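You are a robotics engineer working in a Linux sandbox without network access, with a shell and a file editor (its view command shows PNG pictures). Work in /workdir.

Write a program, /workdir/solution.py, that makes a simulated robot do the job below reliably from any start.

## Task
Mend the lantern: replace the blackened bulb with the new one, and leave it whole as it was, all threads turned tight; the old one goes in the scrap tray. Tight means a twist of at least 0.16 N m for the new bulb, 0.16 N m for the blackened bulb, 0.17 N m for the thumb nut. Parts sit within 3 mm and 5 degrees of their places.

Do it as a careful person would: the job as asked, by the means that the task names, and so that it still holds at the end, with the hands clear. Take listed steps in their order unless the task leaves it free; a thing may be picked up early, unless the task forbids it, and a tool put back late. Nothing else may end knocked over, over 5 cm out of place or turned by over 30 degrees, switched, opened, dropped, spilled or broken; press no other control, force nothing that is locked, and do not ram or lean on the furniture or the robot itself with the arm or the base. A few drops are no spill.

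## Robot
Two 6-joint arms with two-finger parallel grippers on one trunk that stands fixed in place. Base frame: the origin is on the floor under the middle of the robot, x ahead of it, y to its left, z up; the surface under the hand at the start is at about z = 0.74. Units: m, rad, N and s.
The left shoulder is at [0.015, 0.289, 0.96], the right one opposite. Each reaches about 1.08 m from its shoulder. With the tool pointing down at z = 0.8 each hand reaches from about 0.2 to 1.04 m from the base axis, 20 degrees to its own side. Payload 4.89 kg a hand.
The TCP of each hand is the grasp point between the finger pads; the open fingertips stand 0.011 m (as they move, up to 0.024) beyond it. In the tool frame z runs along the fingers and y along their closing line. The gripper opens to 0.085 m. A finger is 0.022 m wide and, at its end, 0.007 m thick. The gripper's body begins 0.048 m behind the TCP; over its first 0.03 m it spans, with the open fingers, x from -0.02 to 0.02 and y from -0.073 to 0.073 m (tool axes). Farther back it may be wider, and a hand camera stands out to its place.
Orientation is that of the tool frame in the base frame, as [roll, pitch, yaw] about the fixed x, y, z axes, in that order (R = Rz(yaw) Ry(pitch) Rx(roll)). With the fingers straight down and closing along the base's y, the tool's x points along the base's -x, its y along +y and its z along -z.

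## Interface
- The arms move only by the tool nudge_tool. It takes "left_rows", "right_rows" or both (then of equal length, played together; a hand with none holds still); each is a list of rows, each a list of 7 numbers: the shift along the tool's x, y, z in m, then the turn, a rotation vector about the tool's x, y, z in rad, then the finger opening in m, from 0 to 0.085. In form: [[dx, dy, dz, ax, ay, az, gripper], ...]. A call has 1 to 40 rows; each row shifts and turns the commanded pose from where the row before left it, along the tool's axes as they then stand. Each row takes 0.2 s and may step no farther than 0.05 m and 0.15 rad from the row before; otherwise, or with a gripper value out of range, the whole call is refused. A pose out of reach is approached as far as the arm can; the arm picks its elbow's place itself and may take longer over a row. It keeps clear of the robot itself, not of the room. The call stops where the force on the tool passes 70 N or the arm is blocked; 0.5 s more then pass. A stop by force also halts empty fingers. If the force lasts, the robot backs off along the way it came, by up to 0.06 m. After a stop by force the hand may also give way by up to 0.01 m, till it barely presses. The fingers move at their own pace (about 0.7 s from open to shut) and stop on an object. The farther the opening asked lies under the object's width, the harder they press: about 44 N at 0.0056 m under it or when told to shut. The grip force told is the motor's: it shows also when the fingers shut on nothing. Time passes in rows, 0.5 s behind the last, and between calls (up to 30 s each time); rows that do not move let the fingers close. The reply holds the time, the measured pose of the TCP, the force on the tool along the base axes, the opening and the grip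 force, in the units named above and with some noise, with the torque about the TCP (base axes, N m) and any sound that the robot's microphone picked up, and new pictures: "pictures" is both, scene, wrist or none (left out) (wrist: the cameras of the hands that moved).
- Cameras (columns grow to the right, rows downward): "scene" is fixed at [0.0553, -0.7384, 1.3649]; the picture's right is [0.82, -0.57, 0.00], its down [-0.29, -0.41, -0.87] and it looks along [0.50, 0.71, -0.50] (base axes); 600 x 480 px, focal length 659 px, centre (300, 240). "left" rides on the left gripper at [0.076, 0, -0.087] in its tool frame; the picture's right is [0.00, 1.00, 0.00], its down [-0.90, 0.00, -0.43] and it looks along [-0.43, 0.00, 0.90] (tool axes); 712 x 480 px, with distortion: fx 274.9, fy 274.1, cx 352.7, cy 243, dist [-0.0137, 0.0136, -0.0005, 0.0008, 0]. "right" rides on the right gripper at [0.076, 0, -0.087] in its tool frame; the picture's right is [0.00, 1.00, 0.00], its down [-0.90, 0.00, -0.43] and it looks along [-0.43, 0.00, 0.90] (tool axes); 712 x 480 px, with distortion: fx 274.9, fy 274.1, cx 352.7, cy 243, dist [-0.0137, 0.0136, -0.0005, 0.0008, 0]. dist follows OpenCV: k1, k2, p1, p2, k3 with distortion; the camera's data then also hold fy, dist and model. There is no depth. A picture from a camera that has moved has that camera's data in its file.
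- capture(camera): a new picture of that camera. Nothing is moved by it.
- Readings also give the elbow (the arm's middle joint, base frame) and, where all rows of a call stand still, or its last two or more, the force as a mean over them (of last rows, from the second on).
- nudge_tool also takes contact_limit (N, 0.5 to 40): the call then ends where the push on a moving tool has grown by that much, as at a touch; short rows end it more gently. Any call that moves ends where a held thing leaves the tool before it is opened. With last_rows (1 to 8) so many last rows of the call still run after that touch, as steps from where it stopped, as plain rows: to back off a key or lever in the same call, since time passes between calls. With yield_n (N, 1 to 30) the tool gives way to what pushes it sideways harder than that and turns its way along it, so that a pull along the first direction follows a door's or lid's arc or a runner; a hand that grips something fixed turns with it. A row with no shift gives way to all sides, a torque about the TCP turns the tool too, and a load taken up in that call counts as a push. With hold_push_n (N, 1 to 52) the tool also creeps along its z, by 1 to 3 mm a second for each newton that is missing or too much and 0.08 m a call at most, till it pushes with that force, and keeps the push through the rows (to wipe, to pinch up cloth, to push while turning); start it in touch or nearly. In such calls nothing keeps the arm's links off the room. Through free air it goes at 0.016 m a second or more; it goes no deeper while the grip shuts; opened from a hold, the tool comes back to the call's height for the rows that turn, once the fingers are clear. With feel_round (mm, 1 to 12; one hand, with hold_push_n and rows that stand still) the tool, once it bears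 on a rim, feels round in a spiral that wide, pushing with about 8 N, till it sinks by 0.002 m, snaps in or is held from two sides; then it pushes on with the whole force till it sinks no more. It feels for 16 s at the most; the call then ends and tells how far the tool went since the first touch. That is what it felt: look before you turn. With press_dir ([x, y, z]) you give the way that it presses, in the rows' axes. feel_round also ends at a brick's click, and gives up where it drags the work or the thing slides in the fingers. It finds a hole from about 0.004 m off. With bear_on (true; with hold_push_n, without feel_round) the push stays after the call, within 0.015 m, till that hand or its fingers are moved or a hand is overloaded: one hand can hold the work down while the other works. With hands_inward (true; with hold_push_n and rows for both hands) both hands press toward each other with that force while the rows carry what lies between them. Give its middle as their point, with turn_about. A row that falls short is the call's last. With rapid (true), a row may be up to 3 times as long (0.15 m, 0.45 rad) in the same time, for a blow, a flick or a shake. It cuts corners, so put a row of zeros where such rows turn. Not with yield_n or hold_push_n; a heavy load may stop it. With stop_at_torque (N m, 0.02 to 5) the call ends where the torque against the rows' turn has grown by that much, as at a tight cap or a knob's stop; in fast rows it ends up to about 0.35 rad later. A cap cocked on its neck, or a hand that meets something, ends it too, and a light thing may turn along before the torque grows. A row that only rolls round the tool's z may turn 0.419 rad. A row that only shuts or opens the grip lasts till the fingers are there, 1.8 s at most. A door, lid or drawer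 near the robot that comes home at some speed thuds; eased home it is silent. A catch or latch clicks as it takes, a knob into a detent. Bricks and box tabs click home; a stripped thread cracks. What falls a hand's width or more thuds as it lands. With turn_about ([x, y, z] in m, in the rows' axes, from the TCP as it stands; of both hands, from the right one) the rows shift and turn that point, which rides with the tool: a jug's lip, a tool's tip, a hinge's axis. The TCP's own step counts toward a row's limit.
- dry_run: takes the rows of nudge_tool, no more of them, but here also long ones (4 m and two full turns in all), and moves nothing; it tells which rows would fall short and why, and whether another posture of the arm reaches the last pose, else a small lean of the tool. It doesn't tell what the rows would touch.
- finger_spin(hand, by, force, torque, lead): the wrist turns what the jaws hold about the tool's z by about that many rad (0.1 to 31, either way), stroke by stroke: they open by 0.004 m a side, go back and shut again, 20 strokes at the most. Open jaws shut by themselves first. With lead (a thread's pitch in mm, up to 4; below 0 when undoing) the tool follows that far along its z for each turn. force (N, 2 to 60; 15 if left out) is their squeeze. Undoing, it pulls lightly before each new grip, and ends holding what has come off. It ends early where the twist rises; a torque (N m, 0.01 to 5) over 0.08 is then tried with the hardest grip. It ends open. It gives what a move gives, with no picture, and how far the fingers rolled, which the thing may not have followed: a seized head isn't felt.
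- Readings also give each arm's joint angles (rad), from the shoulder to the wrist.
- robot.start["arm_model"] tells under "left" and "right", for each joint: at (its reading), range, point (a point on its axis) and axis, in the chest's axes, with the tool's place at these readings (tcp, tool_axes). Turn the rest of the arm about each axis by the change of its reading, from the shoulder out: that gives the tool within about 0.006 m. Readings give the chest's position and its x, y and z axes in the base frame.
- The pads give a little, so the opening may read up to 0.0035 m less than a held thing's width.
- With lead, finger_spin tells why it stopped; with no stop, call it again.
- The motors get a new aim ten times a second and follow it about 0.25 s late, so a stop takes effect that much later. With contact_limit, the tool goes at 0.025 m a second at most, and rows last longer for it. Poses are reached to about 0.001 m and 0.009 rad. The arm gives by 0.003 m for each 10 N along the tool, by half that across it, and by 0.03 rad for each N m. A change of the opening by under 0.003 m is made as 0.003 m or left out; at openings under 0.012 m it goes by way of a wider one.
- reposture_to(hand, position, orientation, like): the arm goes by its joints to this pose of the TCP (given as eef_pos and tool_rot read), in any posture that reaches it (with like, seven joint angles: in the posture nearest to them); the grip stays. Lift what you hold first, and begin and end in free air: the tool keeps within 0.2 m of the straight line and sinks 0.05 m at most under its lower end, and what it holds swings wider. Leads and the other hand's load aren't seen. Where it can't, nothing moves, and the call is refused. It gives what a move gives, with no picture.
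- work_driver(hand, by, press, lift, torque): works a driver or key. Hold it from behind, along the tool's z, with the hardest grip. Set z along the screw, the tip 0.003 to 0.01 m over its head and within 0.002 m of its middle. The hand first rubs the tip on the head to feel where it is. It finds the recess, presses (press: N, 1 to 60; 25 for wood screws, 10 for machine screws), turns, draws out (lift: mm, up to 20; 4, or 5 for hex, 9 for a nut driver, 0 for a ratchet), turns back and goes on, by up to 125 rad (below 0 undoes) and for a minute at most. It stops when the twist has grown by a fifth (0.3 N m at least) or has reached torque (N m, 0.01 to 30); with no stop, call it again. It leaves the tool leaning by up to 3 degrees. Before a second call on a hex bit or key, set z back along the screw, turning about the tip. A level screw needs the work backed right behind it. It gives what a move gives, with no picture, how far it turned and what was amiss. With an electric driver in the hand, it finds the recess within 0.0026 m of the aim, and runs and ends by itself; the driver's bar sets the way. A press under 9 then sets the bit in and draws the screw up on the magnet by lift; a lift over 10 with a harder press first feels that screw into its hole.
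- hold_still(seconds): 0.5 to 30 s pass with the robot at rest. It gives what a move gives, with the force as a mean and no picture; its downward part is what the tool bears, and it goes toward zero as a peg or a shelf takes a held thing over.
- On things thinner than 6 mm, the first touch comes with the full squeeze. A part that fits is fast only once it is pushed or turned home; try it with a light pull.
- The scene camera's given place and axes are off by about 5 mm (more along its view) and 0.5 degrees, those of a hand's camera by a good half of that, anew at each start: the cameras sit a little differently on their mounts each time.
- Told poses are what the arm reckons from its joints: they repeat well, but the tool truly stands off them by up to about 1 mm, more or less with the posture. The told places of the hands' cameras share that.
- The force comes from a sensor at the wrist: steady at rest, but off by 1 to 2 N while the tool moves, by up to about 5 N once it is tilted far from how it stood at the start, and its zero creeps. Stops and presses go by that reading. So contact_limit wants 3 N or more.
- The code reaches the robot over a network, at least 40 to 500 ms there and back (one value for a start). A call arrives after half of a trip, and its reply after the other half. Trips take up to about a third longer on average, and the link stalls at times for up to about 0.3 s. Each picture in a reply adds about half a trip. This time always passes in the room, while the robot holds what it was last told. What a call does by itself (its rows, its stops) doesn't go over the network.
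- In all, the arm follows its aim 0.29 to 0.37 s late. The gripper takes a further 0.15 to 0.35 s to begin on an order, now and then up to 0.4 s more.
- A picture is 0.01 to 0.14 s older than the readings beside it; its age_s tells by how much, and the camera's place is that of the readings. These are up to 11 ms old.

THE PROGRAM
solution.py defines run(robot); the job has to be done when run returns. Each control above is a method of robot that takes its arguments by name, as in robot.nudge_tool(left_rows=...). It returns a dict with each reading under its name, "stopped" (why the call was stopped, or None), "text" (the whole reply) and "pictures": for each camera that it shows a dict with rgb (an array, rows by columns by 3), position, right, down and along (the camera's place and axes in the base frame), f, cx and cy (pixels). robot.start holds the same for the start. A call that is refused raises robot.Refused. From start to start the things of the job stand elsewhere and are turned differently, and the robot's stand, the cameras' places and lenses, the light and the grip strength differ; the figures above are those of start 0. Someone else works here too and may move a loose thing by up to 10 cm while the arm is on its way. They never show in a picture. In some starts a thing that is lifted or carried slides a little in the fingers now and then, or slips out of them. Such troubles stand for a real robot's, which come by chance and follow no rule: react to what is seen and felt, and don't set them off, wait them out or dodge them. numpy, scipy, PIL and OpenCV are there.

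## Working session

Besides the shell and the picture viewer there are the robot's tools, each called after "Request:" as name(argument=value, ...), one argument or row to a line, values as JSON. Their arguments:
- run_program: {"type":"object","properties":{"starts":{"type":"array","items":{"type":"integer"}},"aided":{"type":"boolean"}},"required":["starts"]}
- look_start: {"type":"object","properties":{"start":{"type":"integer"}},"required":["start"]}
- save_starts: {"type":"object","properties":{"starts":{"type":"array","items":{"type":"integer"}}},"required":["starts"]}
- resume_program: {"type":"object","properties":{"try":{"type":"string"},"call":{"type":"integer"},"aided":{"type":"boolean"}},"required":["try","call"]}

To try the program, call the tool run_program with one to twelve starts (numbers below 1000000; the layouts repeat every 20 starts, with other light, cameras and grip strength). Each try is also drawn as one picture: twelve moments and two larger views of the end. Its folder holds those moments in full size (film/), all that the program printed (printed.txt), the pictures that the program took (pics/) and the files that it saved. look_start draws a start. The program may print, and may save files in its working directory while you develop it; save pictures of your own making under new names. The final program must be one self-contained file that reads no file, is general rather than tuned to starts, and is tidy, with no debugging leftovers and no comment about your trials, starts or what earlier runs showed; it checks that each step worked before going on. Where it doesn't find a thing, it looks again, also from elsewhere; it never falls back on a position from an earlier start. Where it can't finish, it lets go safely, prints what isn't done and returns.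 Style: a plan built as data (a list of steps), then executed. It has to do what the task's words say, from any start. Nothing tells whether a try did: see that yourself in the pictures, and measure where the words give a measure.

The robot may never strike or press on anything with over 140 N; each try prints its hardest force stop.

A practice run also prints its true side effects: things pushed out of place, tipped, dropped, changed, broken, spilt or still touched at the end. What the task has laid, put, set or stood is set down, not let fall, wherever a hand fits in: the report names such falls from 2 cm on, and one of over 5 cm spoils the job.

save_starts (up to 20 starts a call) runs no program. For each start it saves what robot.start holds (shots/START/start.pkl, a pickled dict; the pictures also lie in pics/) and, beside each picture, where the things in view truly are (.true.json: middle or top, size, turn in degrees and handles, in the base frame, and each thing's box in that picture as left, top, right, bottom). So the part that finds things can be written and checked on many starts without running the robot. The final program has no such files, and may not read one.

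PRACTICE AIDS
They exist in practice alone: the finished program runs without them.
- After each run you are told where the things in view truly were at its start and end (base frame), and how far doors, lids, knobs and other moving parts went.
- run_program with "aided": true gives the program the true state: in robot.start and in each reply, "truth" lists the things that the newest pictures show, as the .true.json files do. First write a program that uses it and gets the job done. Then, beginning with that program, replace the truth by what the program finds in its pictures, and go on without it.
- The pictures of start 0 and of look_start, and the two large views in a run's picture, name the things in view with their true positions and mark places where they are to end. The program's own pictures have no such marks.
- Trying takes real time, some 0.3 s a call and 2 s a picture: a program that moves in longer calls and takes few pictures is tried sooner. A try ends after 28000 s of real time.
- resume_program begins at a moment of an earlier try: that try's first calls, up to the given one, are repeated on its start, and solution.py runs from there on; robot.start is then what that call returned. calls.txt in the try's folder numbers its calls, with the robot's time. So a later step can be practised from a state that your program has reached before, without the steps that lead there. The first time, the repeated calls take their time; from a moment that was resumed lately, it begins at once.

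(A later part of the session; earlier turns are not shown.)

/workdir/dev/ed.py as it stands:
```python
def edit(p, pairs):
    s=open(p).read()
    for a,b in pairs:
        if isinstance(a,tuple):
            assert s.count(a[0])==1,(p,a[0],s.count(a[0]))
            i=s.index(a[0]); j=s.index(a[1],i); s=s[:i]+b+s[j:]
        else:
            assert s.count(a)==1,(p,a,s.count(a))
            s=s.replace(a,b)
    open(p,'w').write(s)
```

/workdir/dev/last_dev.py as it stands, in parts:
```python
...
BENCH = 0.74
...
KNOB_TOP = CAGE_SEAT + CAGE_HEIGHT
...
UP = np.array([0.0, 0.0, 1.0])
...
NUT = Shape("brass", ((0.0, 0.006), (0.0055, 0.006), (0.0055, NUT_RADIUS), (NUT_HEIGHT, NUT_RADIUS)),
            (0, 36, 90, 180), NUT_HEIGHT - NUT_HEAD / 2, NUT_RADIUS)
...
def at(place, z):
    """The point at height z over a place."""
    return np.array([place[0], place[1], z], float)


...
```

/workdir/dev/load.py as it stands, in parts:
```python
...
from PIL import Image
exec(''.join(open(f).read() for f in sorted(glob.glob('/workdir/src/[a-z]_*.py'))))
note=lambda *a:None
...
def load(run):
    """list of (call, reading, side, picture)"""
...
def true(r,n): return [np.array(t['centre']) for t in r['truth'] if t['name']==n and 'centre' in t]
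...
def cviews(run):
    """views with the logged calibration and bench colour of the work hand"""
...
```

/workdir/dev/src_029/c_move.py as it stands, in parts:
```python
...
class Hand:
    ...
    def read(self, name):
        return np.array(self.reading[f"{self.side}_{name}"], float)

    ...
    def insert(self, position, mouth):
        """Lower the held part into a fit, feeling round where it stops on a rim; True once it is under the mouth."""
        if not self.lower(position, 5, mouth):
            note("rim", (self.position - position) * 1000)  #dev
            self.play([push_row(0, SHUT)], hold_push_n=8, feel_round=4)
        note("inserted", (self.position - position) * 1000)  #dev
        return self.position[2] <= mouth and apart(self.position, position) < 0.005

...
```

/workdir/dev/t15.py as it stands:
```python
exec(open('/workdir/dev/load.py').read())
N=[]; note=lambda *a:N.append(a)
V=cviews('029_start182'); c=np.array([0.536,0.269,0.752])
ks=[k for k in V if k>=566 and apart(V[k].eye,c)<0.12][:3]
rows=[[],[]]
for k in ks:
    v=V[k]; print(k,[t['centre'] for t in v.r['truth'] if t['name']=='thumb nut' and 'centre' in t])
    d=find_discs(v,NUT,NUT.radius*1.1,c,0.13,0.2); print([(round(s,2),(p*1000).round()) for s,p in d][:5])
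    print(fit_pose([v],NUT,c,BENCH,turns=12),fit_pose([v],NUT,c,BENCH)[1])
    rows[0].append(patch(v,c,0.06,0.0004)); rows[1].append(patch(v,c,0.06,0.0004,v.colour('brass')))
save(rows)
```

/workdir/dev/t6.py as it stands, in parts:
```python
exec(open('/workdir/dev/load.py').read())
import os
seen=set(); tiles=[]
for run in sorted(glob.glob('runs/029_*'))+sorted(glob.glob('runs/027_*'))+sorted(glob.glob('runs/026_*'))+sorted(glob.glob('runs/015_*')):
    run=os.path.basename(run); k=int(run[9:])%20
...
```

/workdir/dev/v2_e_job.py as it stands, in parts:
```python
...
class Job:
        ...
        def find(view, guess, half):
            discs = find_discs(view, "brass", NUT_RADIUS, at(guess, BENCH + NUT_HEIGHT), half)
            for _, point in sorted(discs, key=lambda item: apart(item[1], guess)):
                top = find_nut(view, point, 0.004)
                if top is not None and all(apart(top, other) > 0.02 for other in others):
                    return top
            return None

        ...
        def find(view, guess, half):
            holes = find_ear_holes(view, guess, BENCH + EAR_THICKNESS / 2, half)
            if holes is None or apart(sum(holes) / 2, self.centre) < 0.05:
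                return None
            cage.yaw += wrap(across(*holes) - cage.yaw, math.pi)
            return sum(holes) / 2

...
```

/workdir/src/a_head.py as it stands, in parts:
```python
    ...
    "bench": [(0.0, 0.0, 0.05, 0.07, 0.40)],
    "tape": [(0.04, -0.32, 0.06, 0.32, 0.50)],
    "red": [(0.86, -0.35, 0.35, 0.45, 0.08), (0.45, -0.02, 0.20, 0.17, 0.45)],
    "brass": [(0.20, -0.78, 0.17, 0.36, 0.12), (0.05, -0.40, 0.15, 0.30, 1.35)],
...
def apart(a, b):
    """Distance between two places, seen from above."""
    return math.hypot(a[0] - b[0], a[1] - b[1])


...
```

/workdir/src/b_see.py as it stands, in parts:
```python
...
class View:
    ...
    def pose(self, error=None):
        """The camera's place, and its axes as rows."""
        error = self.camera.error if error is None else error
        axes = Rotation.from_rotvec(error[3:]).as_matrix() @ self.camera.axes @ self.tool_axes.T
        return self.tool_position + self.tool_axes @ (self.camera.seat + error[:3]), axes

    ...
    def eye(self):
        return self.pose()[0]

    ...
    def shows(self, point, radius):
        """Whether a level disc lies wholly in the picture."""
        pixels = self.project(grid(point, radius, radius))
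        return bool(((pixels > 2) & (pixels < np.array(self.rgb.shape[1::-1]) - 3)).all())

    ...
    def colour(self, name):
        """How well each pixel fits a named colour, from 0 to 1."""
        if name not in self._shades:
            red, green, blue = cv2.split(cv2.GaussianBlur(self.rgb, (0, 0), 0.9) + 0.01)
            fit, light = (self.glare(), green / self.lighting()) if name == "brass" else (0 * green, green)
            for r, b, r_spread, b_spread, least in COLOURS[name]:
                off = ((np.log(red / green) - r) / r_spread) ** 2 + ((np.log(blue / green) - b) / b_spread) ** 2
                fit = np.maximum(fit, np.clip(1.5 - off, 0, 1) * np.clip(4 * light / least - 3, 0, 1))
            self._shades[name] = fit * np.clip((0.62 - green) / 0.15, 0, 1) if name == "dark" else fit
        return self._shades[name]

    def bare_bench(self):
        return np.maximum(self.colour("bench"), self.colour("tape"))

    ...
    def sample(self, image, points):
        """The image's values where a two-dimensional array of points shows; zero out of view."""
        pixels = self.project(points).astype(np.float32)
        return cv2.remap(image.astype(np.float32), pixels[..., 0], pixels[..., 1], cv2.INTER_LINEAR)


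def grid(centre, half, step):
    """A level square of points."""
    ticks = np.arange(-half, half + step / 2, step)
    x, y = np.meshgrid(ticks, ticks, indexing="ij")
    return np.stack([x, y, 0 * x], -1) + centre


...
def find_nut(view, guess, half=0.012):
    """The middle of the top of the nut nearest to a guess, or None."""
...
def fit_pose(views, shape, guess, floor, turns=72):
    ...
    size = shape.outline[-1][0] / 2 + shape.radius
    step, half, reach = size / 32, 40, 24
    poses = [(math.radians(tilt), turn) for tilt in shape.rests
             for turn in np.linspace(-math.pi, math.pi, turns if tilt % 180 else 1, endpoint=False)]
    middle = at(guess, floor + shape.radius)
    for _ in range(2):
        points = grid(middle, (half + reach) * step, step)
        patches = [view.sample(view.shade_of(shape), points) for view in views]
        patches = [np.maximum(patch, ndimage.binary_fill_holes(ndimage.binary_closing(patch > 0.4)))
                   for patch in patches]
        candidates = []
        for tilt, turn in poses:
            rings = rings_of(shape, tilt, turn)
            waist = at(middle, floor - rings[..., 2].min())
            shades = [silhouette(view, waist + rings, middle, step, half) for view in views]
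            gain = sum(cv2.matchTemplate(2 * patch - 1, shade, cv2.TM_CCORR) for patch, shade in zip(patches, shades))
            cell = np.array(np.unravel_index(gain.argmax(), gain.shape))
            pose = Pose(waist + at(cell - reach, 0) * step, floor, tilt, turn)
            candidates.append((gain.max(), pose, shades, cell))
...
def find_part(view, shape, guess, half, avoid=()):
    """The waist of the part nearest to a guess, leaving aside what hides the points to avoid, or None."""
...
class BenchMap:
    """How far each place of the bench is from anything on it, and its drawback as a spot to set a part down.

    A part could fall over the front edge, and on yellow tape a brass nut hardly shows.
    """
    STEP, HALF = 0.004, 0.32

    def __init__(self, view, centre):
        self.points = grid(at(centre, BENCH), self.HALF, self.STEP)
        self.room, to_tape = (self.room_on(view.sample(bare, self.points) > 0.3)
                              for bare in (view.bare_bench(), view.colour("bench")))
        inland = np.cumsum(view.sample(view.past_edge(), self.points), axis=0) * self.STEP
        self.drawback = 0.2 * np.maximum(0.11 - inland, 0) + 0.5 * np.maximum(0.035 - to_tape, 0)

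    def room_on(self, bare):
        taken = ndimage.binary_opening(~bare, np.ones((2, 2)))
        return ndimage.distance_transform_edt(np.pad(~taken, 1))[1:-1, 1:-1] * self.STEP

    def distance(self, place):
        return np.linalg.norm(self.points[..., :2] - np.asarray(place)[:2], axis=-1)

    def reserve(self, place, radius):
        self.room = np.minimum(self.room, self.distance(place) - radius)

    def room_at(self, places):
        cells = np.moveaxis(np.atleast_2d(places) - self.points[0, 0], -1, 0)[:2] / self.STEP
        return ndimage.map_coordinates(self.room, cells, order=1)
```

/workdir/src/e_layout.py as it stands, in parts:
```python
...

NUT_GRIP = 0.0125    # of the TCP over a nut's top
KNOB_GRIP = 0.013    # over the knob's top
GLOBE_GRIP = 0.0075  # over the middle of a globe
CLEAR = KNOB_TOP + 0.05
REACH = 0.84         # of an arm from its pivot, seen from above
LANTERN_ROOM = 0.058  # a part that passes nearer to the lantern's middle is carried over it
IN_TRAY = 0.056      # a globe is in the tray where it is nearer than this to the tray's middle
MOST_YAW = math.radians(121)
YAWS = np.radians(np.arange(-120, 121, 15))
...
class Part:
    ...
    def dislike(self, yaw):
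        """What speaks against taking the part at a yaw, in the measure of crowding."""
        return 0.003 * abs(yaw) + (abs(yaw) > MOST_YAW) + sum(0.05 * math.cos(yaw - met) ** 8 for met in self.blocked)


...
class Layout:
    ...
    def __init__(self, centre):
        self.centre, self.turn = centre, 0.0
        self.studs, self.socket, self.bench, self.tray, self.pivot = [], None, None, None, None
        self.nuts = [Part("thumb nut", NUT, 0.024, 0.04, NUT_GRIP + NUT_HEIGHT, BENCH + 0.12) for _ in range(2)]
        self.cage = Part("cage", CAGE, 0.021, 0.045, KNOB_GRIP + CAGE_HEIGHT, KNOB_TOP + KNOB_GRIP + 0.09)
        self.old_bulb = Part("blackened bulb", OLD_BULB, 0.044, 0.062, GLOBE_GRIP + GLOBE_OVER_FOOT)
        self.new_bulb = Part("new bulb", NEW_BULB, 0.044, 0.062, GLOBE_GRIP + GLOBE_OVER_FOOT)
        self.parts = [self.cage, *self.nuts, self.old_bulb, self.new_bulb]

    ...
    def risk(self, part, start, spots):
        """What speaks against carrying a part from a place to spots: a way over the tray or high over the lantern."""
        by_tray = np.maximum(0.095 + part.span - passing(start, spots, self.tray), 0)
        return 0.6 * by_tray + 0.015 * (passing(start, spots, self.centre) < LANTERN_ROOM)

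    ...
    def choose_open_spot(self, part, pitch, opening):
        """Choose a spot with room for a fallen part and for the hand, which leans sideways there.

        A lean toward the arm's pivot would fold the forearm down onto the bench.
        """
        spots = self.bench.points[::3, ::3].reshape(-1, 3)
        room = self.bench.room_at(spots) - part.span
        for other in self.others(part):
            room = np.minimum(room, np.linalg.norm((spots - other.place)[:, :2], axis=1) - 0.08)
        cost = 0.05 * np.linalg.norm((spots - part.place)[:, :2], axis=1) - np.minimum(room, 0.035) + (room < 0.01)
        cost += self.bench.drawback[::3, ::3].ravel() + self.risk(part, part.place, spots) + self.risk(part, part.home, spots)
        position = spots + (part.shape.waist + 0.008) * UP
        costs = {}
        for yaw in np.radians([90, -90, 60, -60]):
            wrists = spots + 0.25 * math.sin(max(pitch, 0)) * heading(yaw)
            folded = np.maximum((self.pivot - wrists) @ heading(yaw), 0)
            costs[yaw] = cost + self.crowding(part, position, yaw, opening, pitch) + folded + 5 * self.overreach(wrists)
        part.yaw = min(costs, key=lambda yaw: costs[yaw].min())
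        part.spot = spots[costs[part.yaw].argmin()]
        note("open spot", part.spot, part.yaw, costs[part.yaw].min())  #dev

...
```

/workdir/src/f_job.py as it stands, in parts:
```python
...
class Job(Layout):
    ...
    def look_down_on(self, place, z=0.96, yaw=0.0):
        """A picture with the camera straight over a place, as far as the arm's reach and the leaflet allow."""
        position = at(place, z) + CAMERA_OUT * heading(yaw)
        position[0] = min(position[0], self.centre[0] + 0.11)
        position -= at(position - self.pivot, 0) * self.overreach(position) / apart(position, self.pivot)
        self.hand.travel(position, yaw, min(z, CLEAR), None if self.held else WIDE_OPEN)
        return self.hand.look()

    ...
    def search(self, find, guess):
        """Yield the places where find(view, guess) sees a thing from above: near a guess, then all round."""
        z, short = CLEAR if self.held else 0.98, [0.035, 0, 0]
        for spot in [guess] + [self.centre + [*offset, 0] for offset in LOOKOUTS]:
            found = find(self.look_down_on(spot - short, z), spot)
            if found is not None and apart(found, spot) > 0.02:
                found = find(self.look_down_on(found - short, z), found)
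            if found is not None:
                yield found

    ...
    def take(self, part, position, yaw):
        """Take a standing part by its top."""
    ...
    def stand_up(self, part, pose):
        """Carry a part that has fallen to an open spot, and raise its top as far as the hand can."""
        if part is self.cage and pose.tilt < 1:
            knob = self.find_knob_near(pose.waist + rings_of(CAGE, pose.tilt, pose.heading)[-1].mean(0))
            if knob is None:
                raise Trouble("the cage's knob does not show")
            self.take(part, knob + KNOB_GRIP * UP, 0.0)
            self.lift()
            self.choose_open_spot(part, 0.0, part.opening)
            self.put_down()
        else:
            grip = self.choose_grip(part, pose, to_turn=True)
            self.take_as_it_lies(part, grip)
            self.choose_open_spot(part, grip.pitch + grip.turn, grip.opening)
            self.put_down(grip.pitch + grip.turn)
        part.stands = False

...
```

View /workdir/dev/v.png

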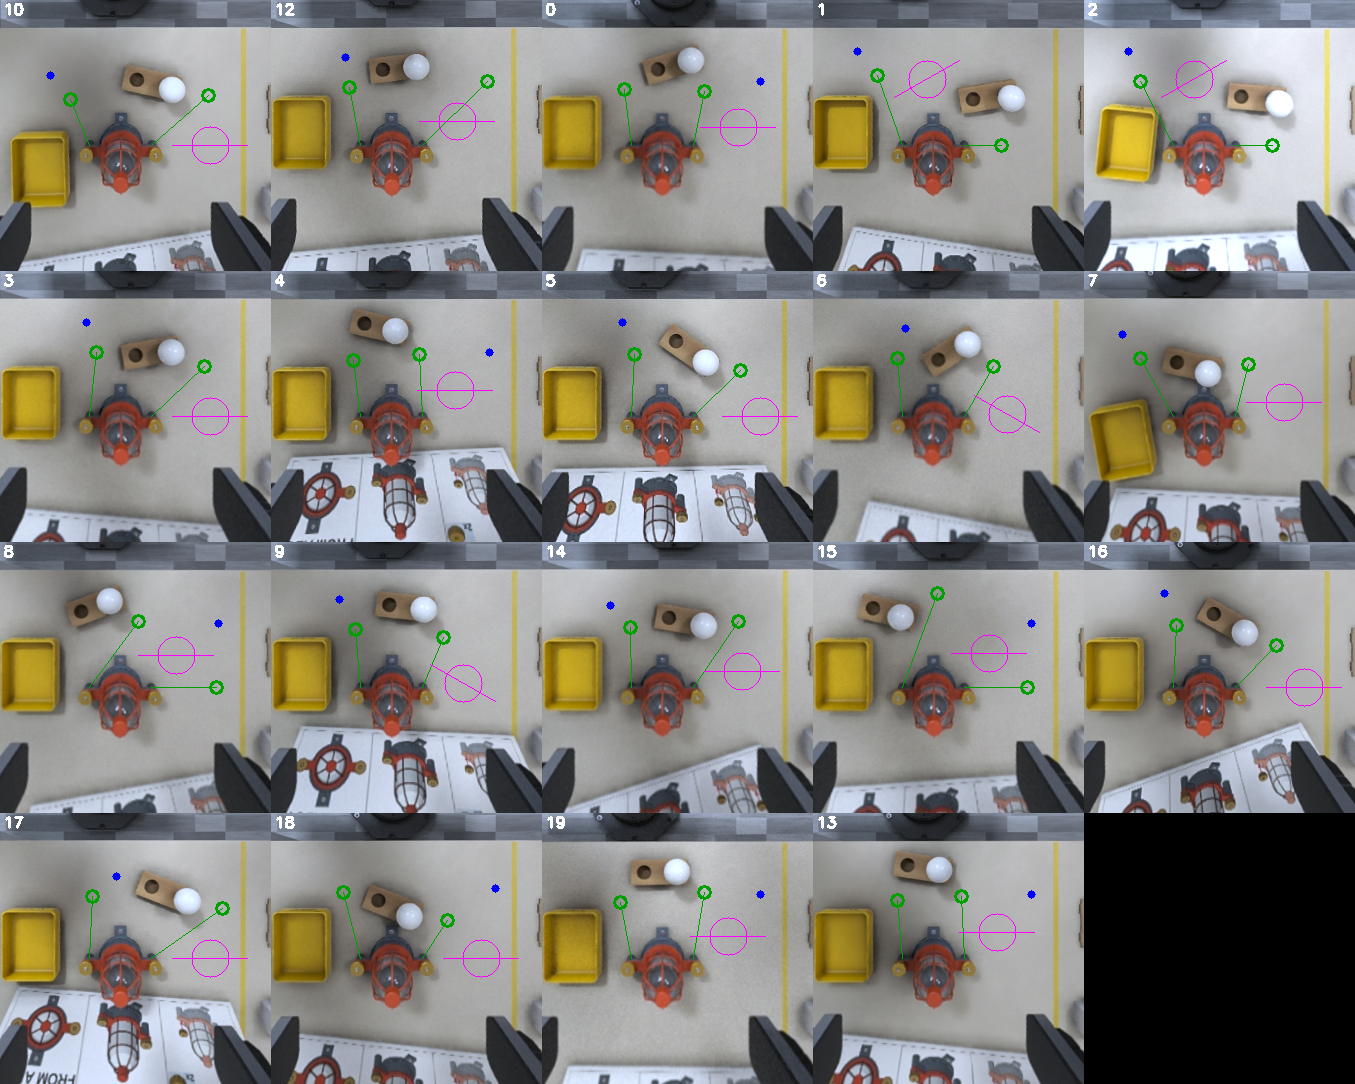

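```bash
cd /workdir; sed -i 's/self.drawback = 0.2 \* np.maximum(0.11 - inland, 0)/self.drawback = 0.3 * np.maximum(0.11 - inland, 0)/' src/b_see.py
cat > dev/t16.py <<'EOF'
import sys
src=open('/workdir/dev/load.py').read()
if sys.argv[1]=='old': src=src.replace('/workdir/src/','/workdir/dev/src_029/')
exec(src)
import os
R={}
for run in sorted(glob.glob('runs/029_*'))+sorted(glob.glob('runs/026_*'))+sorted(glob.glob('runs/015_*'))+sorted(glob.glob('runs/027_*')):
    run=os.path.basename(run); V=cviews(run); cam=list(V.values())[-1].camera; seen={}
    for n,v in V.items():
        if v.camera is not cam or v.tool_position[2]>1.0: continue
        for t in v.r['truth']:
            if t['name']!='thumb nut' or 'centre' not in t: continue
            c=np.array(t['centre'])
            if apart(c,v.eye)>0.16 or c[2]>0.79 or apart(c,v.tool_position)<0.004 and v.hand.width<0.03: continue
            key=tuple(t['centre']); seen[key]=seen.get(key,0)+1
            if seen[key]>8: continue
            if t['tilt']<3:
                q=find_nut(v,c+0.007*UP); R[run,n,key,'nut']=None if q is None else apart(q,c)
            if c[2]<0.775:
                q=find_part(v,NUT,c,0.03); R[run,n,key,'part',t['tilt']>3]=None if q is None else apart(q,c)
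        v._shades={}
pickle.dump(R,open(f'/tmp/r_{sys.argv[1]}.pkl','wb'))
EOF
(python dev/t16.py old & python dev/t16.py new; wait); python - <<'EOF'
import pickle,numpy as np
a,b=(pickle.load(open(f'/tmp/r_{k}.pkl','rb')) for k in('old','new'))
for kind in (('nut',),('part',False),('part',True)):
    K=[k for k in a if k[3:]==kind]
    for n,R in (('old',a),('new',b)):
        e=np.array([R[k] for k in K if R[k] is not None])*1000; print(kind,n,len(K),len(e),np.percentile(e,[50,95,100]).round(2))
    print('lost',[(k[0][-3:],k[1]) for k in K if a[k] is not None and b[k] is None][:25]); print('won',[(k[0][-3:],k[1]) for k in K if b[k] is not None and a[k] is None][:25])
EOF
```

```text
bash:  9604 Killed                     python dev/t16.py new
Traceback (most recent call last):
  File "<stdin>", line 2, in <module>
  File "<stdin>", line 2, in <genexpr>
FileNotFoundError: [Errno 2] No such file or directory: '/tmp/r_new.pkl'
```

```bash
cd /workdir; ls -la /tmp/r_old.pkl; sed -i 's/        v._shades={}$/        v._shades={}\n    del V; import gc; gc.collect()/' dev/t16.py; timeout 575 python dev/t16.py new; cat > dev/t16c.py <<'EOF'
import pickle,numpy as np
a,b=(pickle.load(open(f'/tmp/r_{k}.pkl','rb')) for k in('old','new'))
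for kind in (('nut',),('part',False),('part',True)):
    K=[k for k in a if k[3:]==kind]
    for n,R in (('old',a),('new',b)):
        e=np.array([R[k] for k in K if R[k] is not None])*1000; print(kind,n,len(K),len(e),np.percentile(e,[50,95,100]).round(2))
    print('lost',[(k[0][-3:],k[1]) for k in K if a[k] is not None and b[k] is None][:25]); print('won',[(k[0][-3:],k[1]) for k in K if b[k] is not None and a[k] is None][:25])
EOF
python dev/t16c.py
```

```text
-rw-r--r-- 1 agent agent 107429 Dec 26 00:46 /tmp/r_old.pkl
('nut',) old 1485 1263 [0.68 1.56 2.57]
('nut',) new 1485 1264 [0.68 1.56 2.56]
lost []
won [('184', 181)]
('part', False) old 838 685 [1.51 3.34 5.98]
('part', False) new 838 685 [1.51 3.34 5.98]
lost []
won []
('part', True) old 260 216 [2.27 4.27 6.44]
('part', True) new 260 216 [2.28 4.3  6.44]
lost [('182', 584)]
won [('182', 570)]
```

```bash
cd /workdir; cat > dev/t17.py <<'EOF'
exec(open('/workdir/dev/load.py').read())
import os,gc
def tint(p): p=p.reshape(-1,3)+0.01; return np.log(p[:,0]/p[:,1]),np.log(p[:,2]/p[:,1]),p[:,1]
def pc(x): return np.percentile(x,[10,50,90]).round(2)
for run in ['029_start182','029_start181','029_start184','029_start186','027_start160','027_start165','026_start140','026_start147']:
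    V=cviews(run); cam=list(V.values())[-1].camera; c=at(true(list(V.values())[0].r,'caged glass')[0],BENCH)
    vs=[v for v in V.values() if v.camera is cam and 0.95<v.tool_position[2]<1.0]; v=V[566] if '182' in run else max(vs,key=lambda v:v.eye[1])
    rgb=cv2.GaussianBlur(v.rgb,(0,0),0.9)
    P=at(c,BENCH)+np.stack(np.meshgrid(np.linspace(-0.15,-0.06,20),0.245,0,indexing='ij'),-1)[:,:,0]
    T=np.dstack([v.sample(rgb[...,k],P) for k in range(3)]); B=np.dstack([v.sample(rgb[...,k],P-[0,0.02,0]) for k in range(3)])
    print(run[-3:],'tape',*[pc(x) for x in tint(T)],'brass',pc(v.sample(v.colour('brass'),P)),'bench',*[np.median(x).round(2) for x in tint(B)])
    if '182' in run:
        G=grid(np.array([0.536,0.269,0.755]),0.005,0.001); print('  nut',*[pc(x) for x in tint(np.dstack([v.sample(rgb[...,k],G) for k in range(3)]))])
    del V,vs; gc.collect()
EOF
python dev/t17.py
```

```text
182 tape [0.06 0.06 0.07] [-0.75 -0.71 -0.68] [0.97 1.14 1.17] brass [0.7  0.79 0.86] bench -0.02 0.03 1.15
  nut [0.05 0.09 0.18] [-0.69 -0.41 -0.25] [0.73 1.   1.23]
181 tape [0.07 0.07 0.08] [-0.75 -0.71 -0.67] [0.96 1.   1.03] brass [0.81 0.91 0.94] bench -0.01 0.0 1.0
184 tape [0.06 0.07 0.08] [-0.76 -0.73 -0.69] [0.85 0.87 0.89] brass [0.79 0.89 0.95] bench -0.01 -0.0 0.92
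186 tape [0.06 0.07 0.07] [-0.79 -0.72 -0.67] [0.84 0.85 0.86] brass [0.77 0.87 0.95] bench -0.01 -0.0 0.9
160 tape [0.07 0.08 0.09] [-0.79 -0.77 -0.73] [0.85 0.9  0.99] brass [0.93 0.99 1.  ] bench 0.0 -0.02 0.9
165 tape [0.   0.1  0.73] [-0.5  -0.07  0.  ] [0.01 0.44 0.61] brass [0.   0.   0.33] bench 0.0 0.0 0.77
140 tape [0.07 0.07 0.08] [-0.76 -0.75 -0.69] [0.94 1.01 1.12] brass [0.87 0.94 0.98] bench -0.0 -0.01 1.01
147 tape [0.08 0.09 0.1 ] [-0.8  -0.77 -0.75] [0.71 0.74 0.77] brass [1. 1. 1.] bench -0.0 -0.01 0.83
```

```bash
cd /workdir; cat > /tmp/e4.py <<'EOF'
import sys; sys.path.insert(0,'dev')
from ed import edit
edit('src/a_head.py',[
("""    "tape": [(0.04, -0.32, 0.06, 0.32, 0.50)],
""","""    "tape": [(0.07, -0.70, 0.035, 0.22, 0.50)],
    "tape's edge": [(0.04, -0.32, 0.06, 0.32, 0.50)],
"""),
])
edit('src/b_see.py',[
("""            self._shades[name] = fit * np.clip((0.62 - green) / 0.15, 0, 1) if name == "dark" else fit
""","""            if name == "dark":
                fit *= np.clip((0.62 - green) / 0.15, 0, 1)
            elif name == "brass":
                fit *= 1 - self.colour("tape")
            self._shades[name] = fit
"""),
("""np.maximum(self.colour("bench"), self.colour("tape"))""","""np.max([self.colour(name) for name in ("bench", "tape", "tape's edge")], axis=0)"""),
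("A part could fall over the front edge, and on yellow tape a brass nut hardly shows.","A part could fall over the front edge, and on yellow tape a brass nut is hard to see."),
])
EOF
python /tmp/e4.py; python dev/t15.py | cut -c1-250; timeout 570 python dev/t16.py new; python dev/t16c.py
```

```text
566 [[0.536, 0.269, 0.752], [0.534, -0.14, 0.747]]
[(0.26, array([535., 274., 752.]))]
(Pose(waist=array([0.54, 0.27, 0.75]), floor=0.74, tilt=1.5707963267948966, heading=np.float64(2.094395102393195), free=False), array([0.47], dtype=float32)) [0.47]
570 [[0.536, 0.269, 0.752], [0.534, -0.14, 0.747]]
[(0.61, array([536., 273., 752.]))]
(Pose(waist=array([0.54, 0.27, 0.75]), floor=0.74, tilt=1.5707963267948966, heading=np.float64(2.094395102393195), free=False), array([0.83], dtype=float32)) [0.83]
584 [[0.536, 0.269, 0.752], [0.534, -0.14, 0.747]]
[(0.36, array([536., 271., 752.])), (0.2, array([566., 162., 752.]))]
(Pose(waist=array([0.54, 0.27, 0.75]), floor=0.74, tilt=1.5707963267948966, heading=np.float64(2.094395102393195), free=False), array([0.65], dtype=float32)) [0.67]
('nut',) old 1485 1263 [0.68 1.56 2.57]
('nut',) new 1485 1264 [0.68 1.56 2.57]
lost []
won [('184', 181)]
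('part', False) old 838 685 [1.51 3.34 5.98]
('part', False) new 838 684 [1.51 3.35 5.43]
lost [('135', 258)]
won []
('part', True) old 260 216 [2.27 4.27 6.44]
('part', True) new 260 216 [2.32 4.07 6.44]
lost [('182', 584)]
won [('182', 570)]
```

```bash
cd /workdir; cat > /tmp/e5.py <<'EOF'
import sys; sys.path.insert(0,'dev')
from ed import edit
edit('src/b_see.py',[
("""        patches = [np.maximum(patch, ndimage.binary_fill_holes(ndimage.binary_closing(patch > 0.4)))
                   for patch in patches]
""","""        closed = [ndimage.binary_closing(patch > 0.4, iterations=math.ceil(0.0016 / step)) for patch in patches]
        patches = [np.maximum(patch, ndimage.binary_fill_holes(mask)) for patch, mask in zip(patches, closed)]
"""),
])
EOF
python /tmp/e5.py; python dev/t15.py | grep Pose | cut -c100-250; timeout 570 python dev/t16.py new; python dev/t16c.py
```

```text
4395102393195), free=False), array([0.51], dtype=float32)) [0.51]
4395102393195), free=False), array([0.83], dtype=float32)) [0.83]
4395102393195), free=False), array([0.71], dtype=float32)) [0.74]
('nut',) old 1485 1263 [0.68 1.56 2.57]
('nut',) new 1485 1264 [0.68 1.56 2.57]
lost []
won [('184', 181)]
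('part', False) old 838 685 [1.51 3.34 5.98]
('part', False) new 838 684 [1.51 3.31 5.43]
lost [('135', 258)]
won []
('part', True) old 260 216 [2.27 4.27 6.44]
('part', True) new 260 219 [2.37 4.07 6.44]
lost []
won [('182', 570), ('147', 110), ('147', 600)]
```

```bash
cd /workdir; cat > /tmp/e6.py <<'EOF'
import sys; sys.path.insert(0,'dev')
from ed import edit
edit('src/f_job.py',[
("""                found = find(self.look_down_on(found - short, z), found)
""","""                nearer = find(self.look_down_on(found - short, z), found)
                found = found if nearer is None else nearer
"""),
("""            self.take(part, knob + KNOB_GRIP * UP, 0.0)
""","""            square = min(YAWS, key=lambda yaw: part.dislike(yaw) + 0.05 * pose.tilt * abs(math.sin(yaw - pose.heading)))
            self.take(part, knob + KNOB_GRIP * UP, square)
"""),
])
edit('src/e_layout.py',[
("""        cost += self.bench.drawback[::3, ::3].ravel() + self.risk(part, part.place, spots) + self.risk(part, part.home, spots)
""","""        cost += self.bench.drawback[::3, ::3].ravel()
        cost += self.risk(part, part.place, spots) + self.risk(part, part.home, spots)
"""),
(("NUT_GRIP = 0.0125","MOST_YAW ="),
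"""NUT_GRIP = 0.0125     # of the TCP over a nut's top
KNOB_GRIP = 0.013     # over the knob's top
GLOBE_GRIP = 0.0075   # over the middle of a globe
CLEAR = KNOB_TOP + 0.05
REACH = 0.84          # of an arm from its pivot, seen from above
LANTERN_ROOM = 0.058  # a part that passes nearer to the lantern's middle is carried over it
IN_TRAY = 0.056       # a globe that is nearer to the tray's middle is in the tray
"""),
])
EOF
python /tmp/e6.py; dev/build.sh; python dev/lint.py; dev/build.sh dev dev/x9.py
```

```text
1612 solution.py
unused ['run']
unused methods []
unknown attrs ['HALF', 'STEP']
long lines []
1741 solution.py
```

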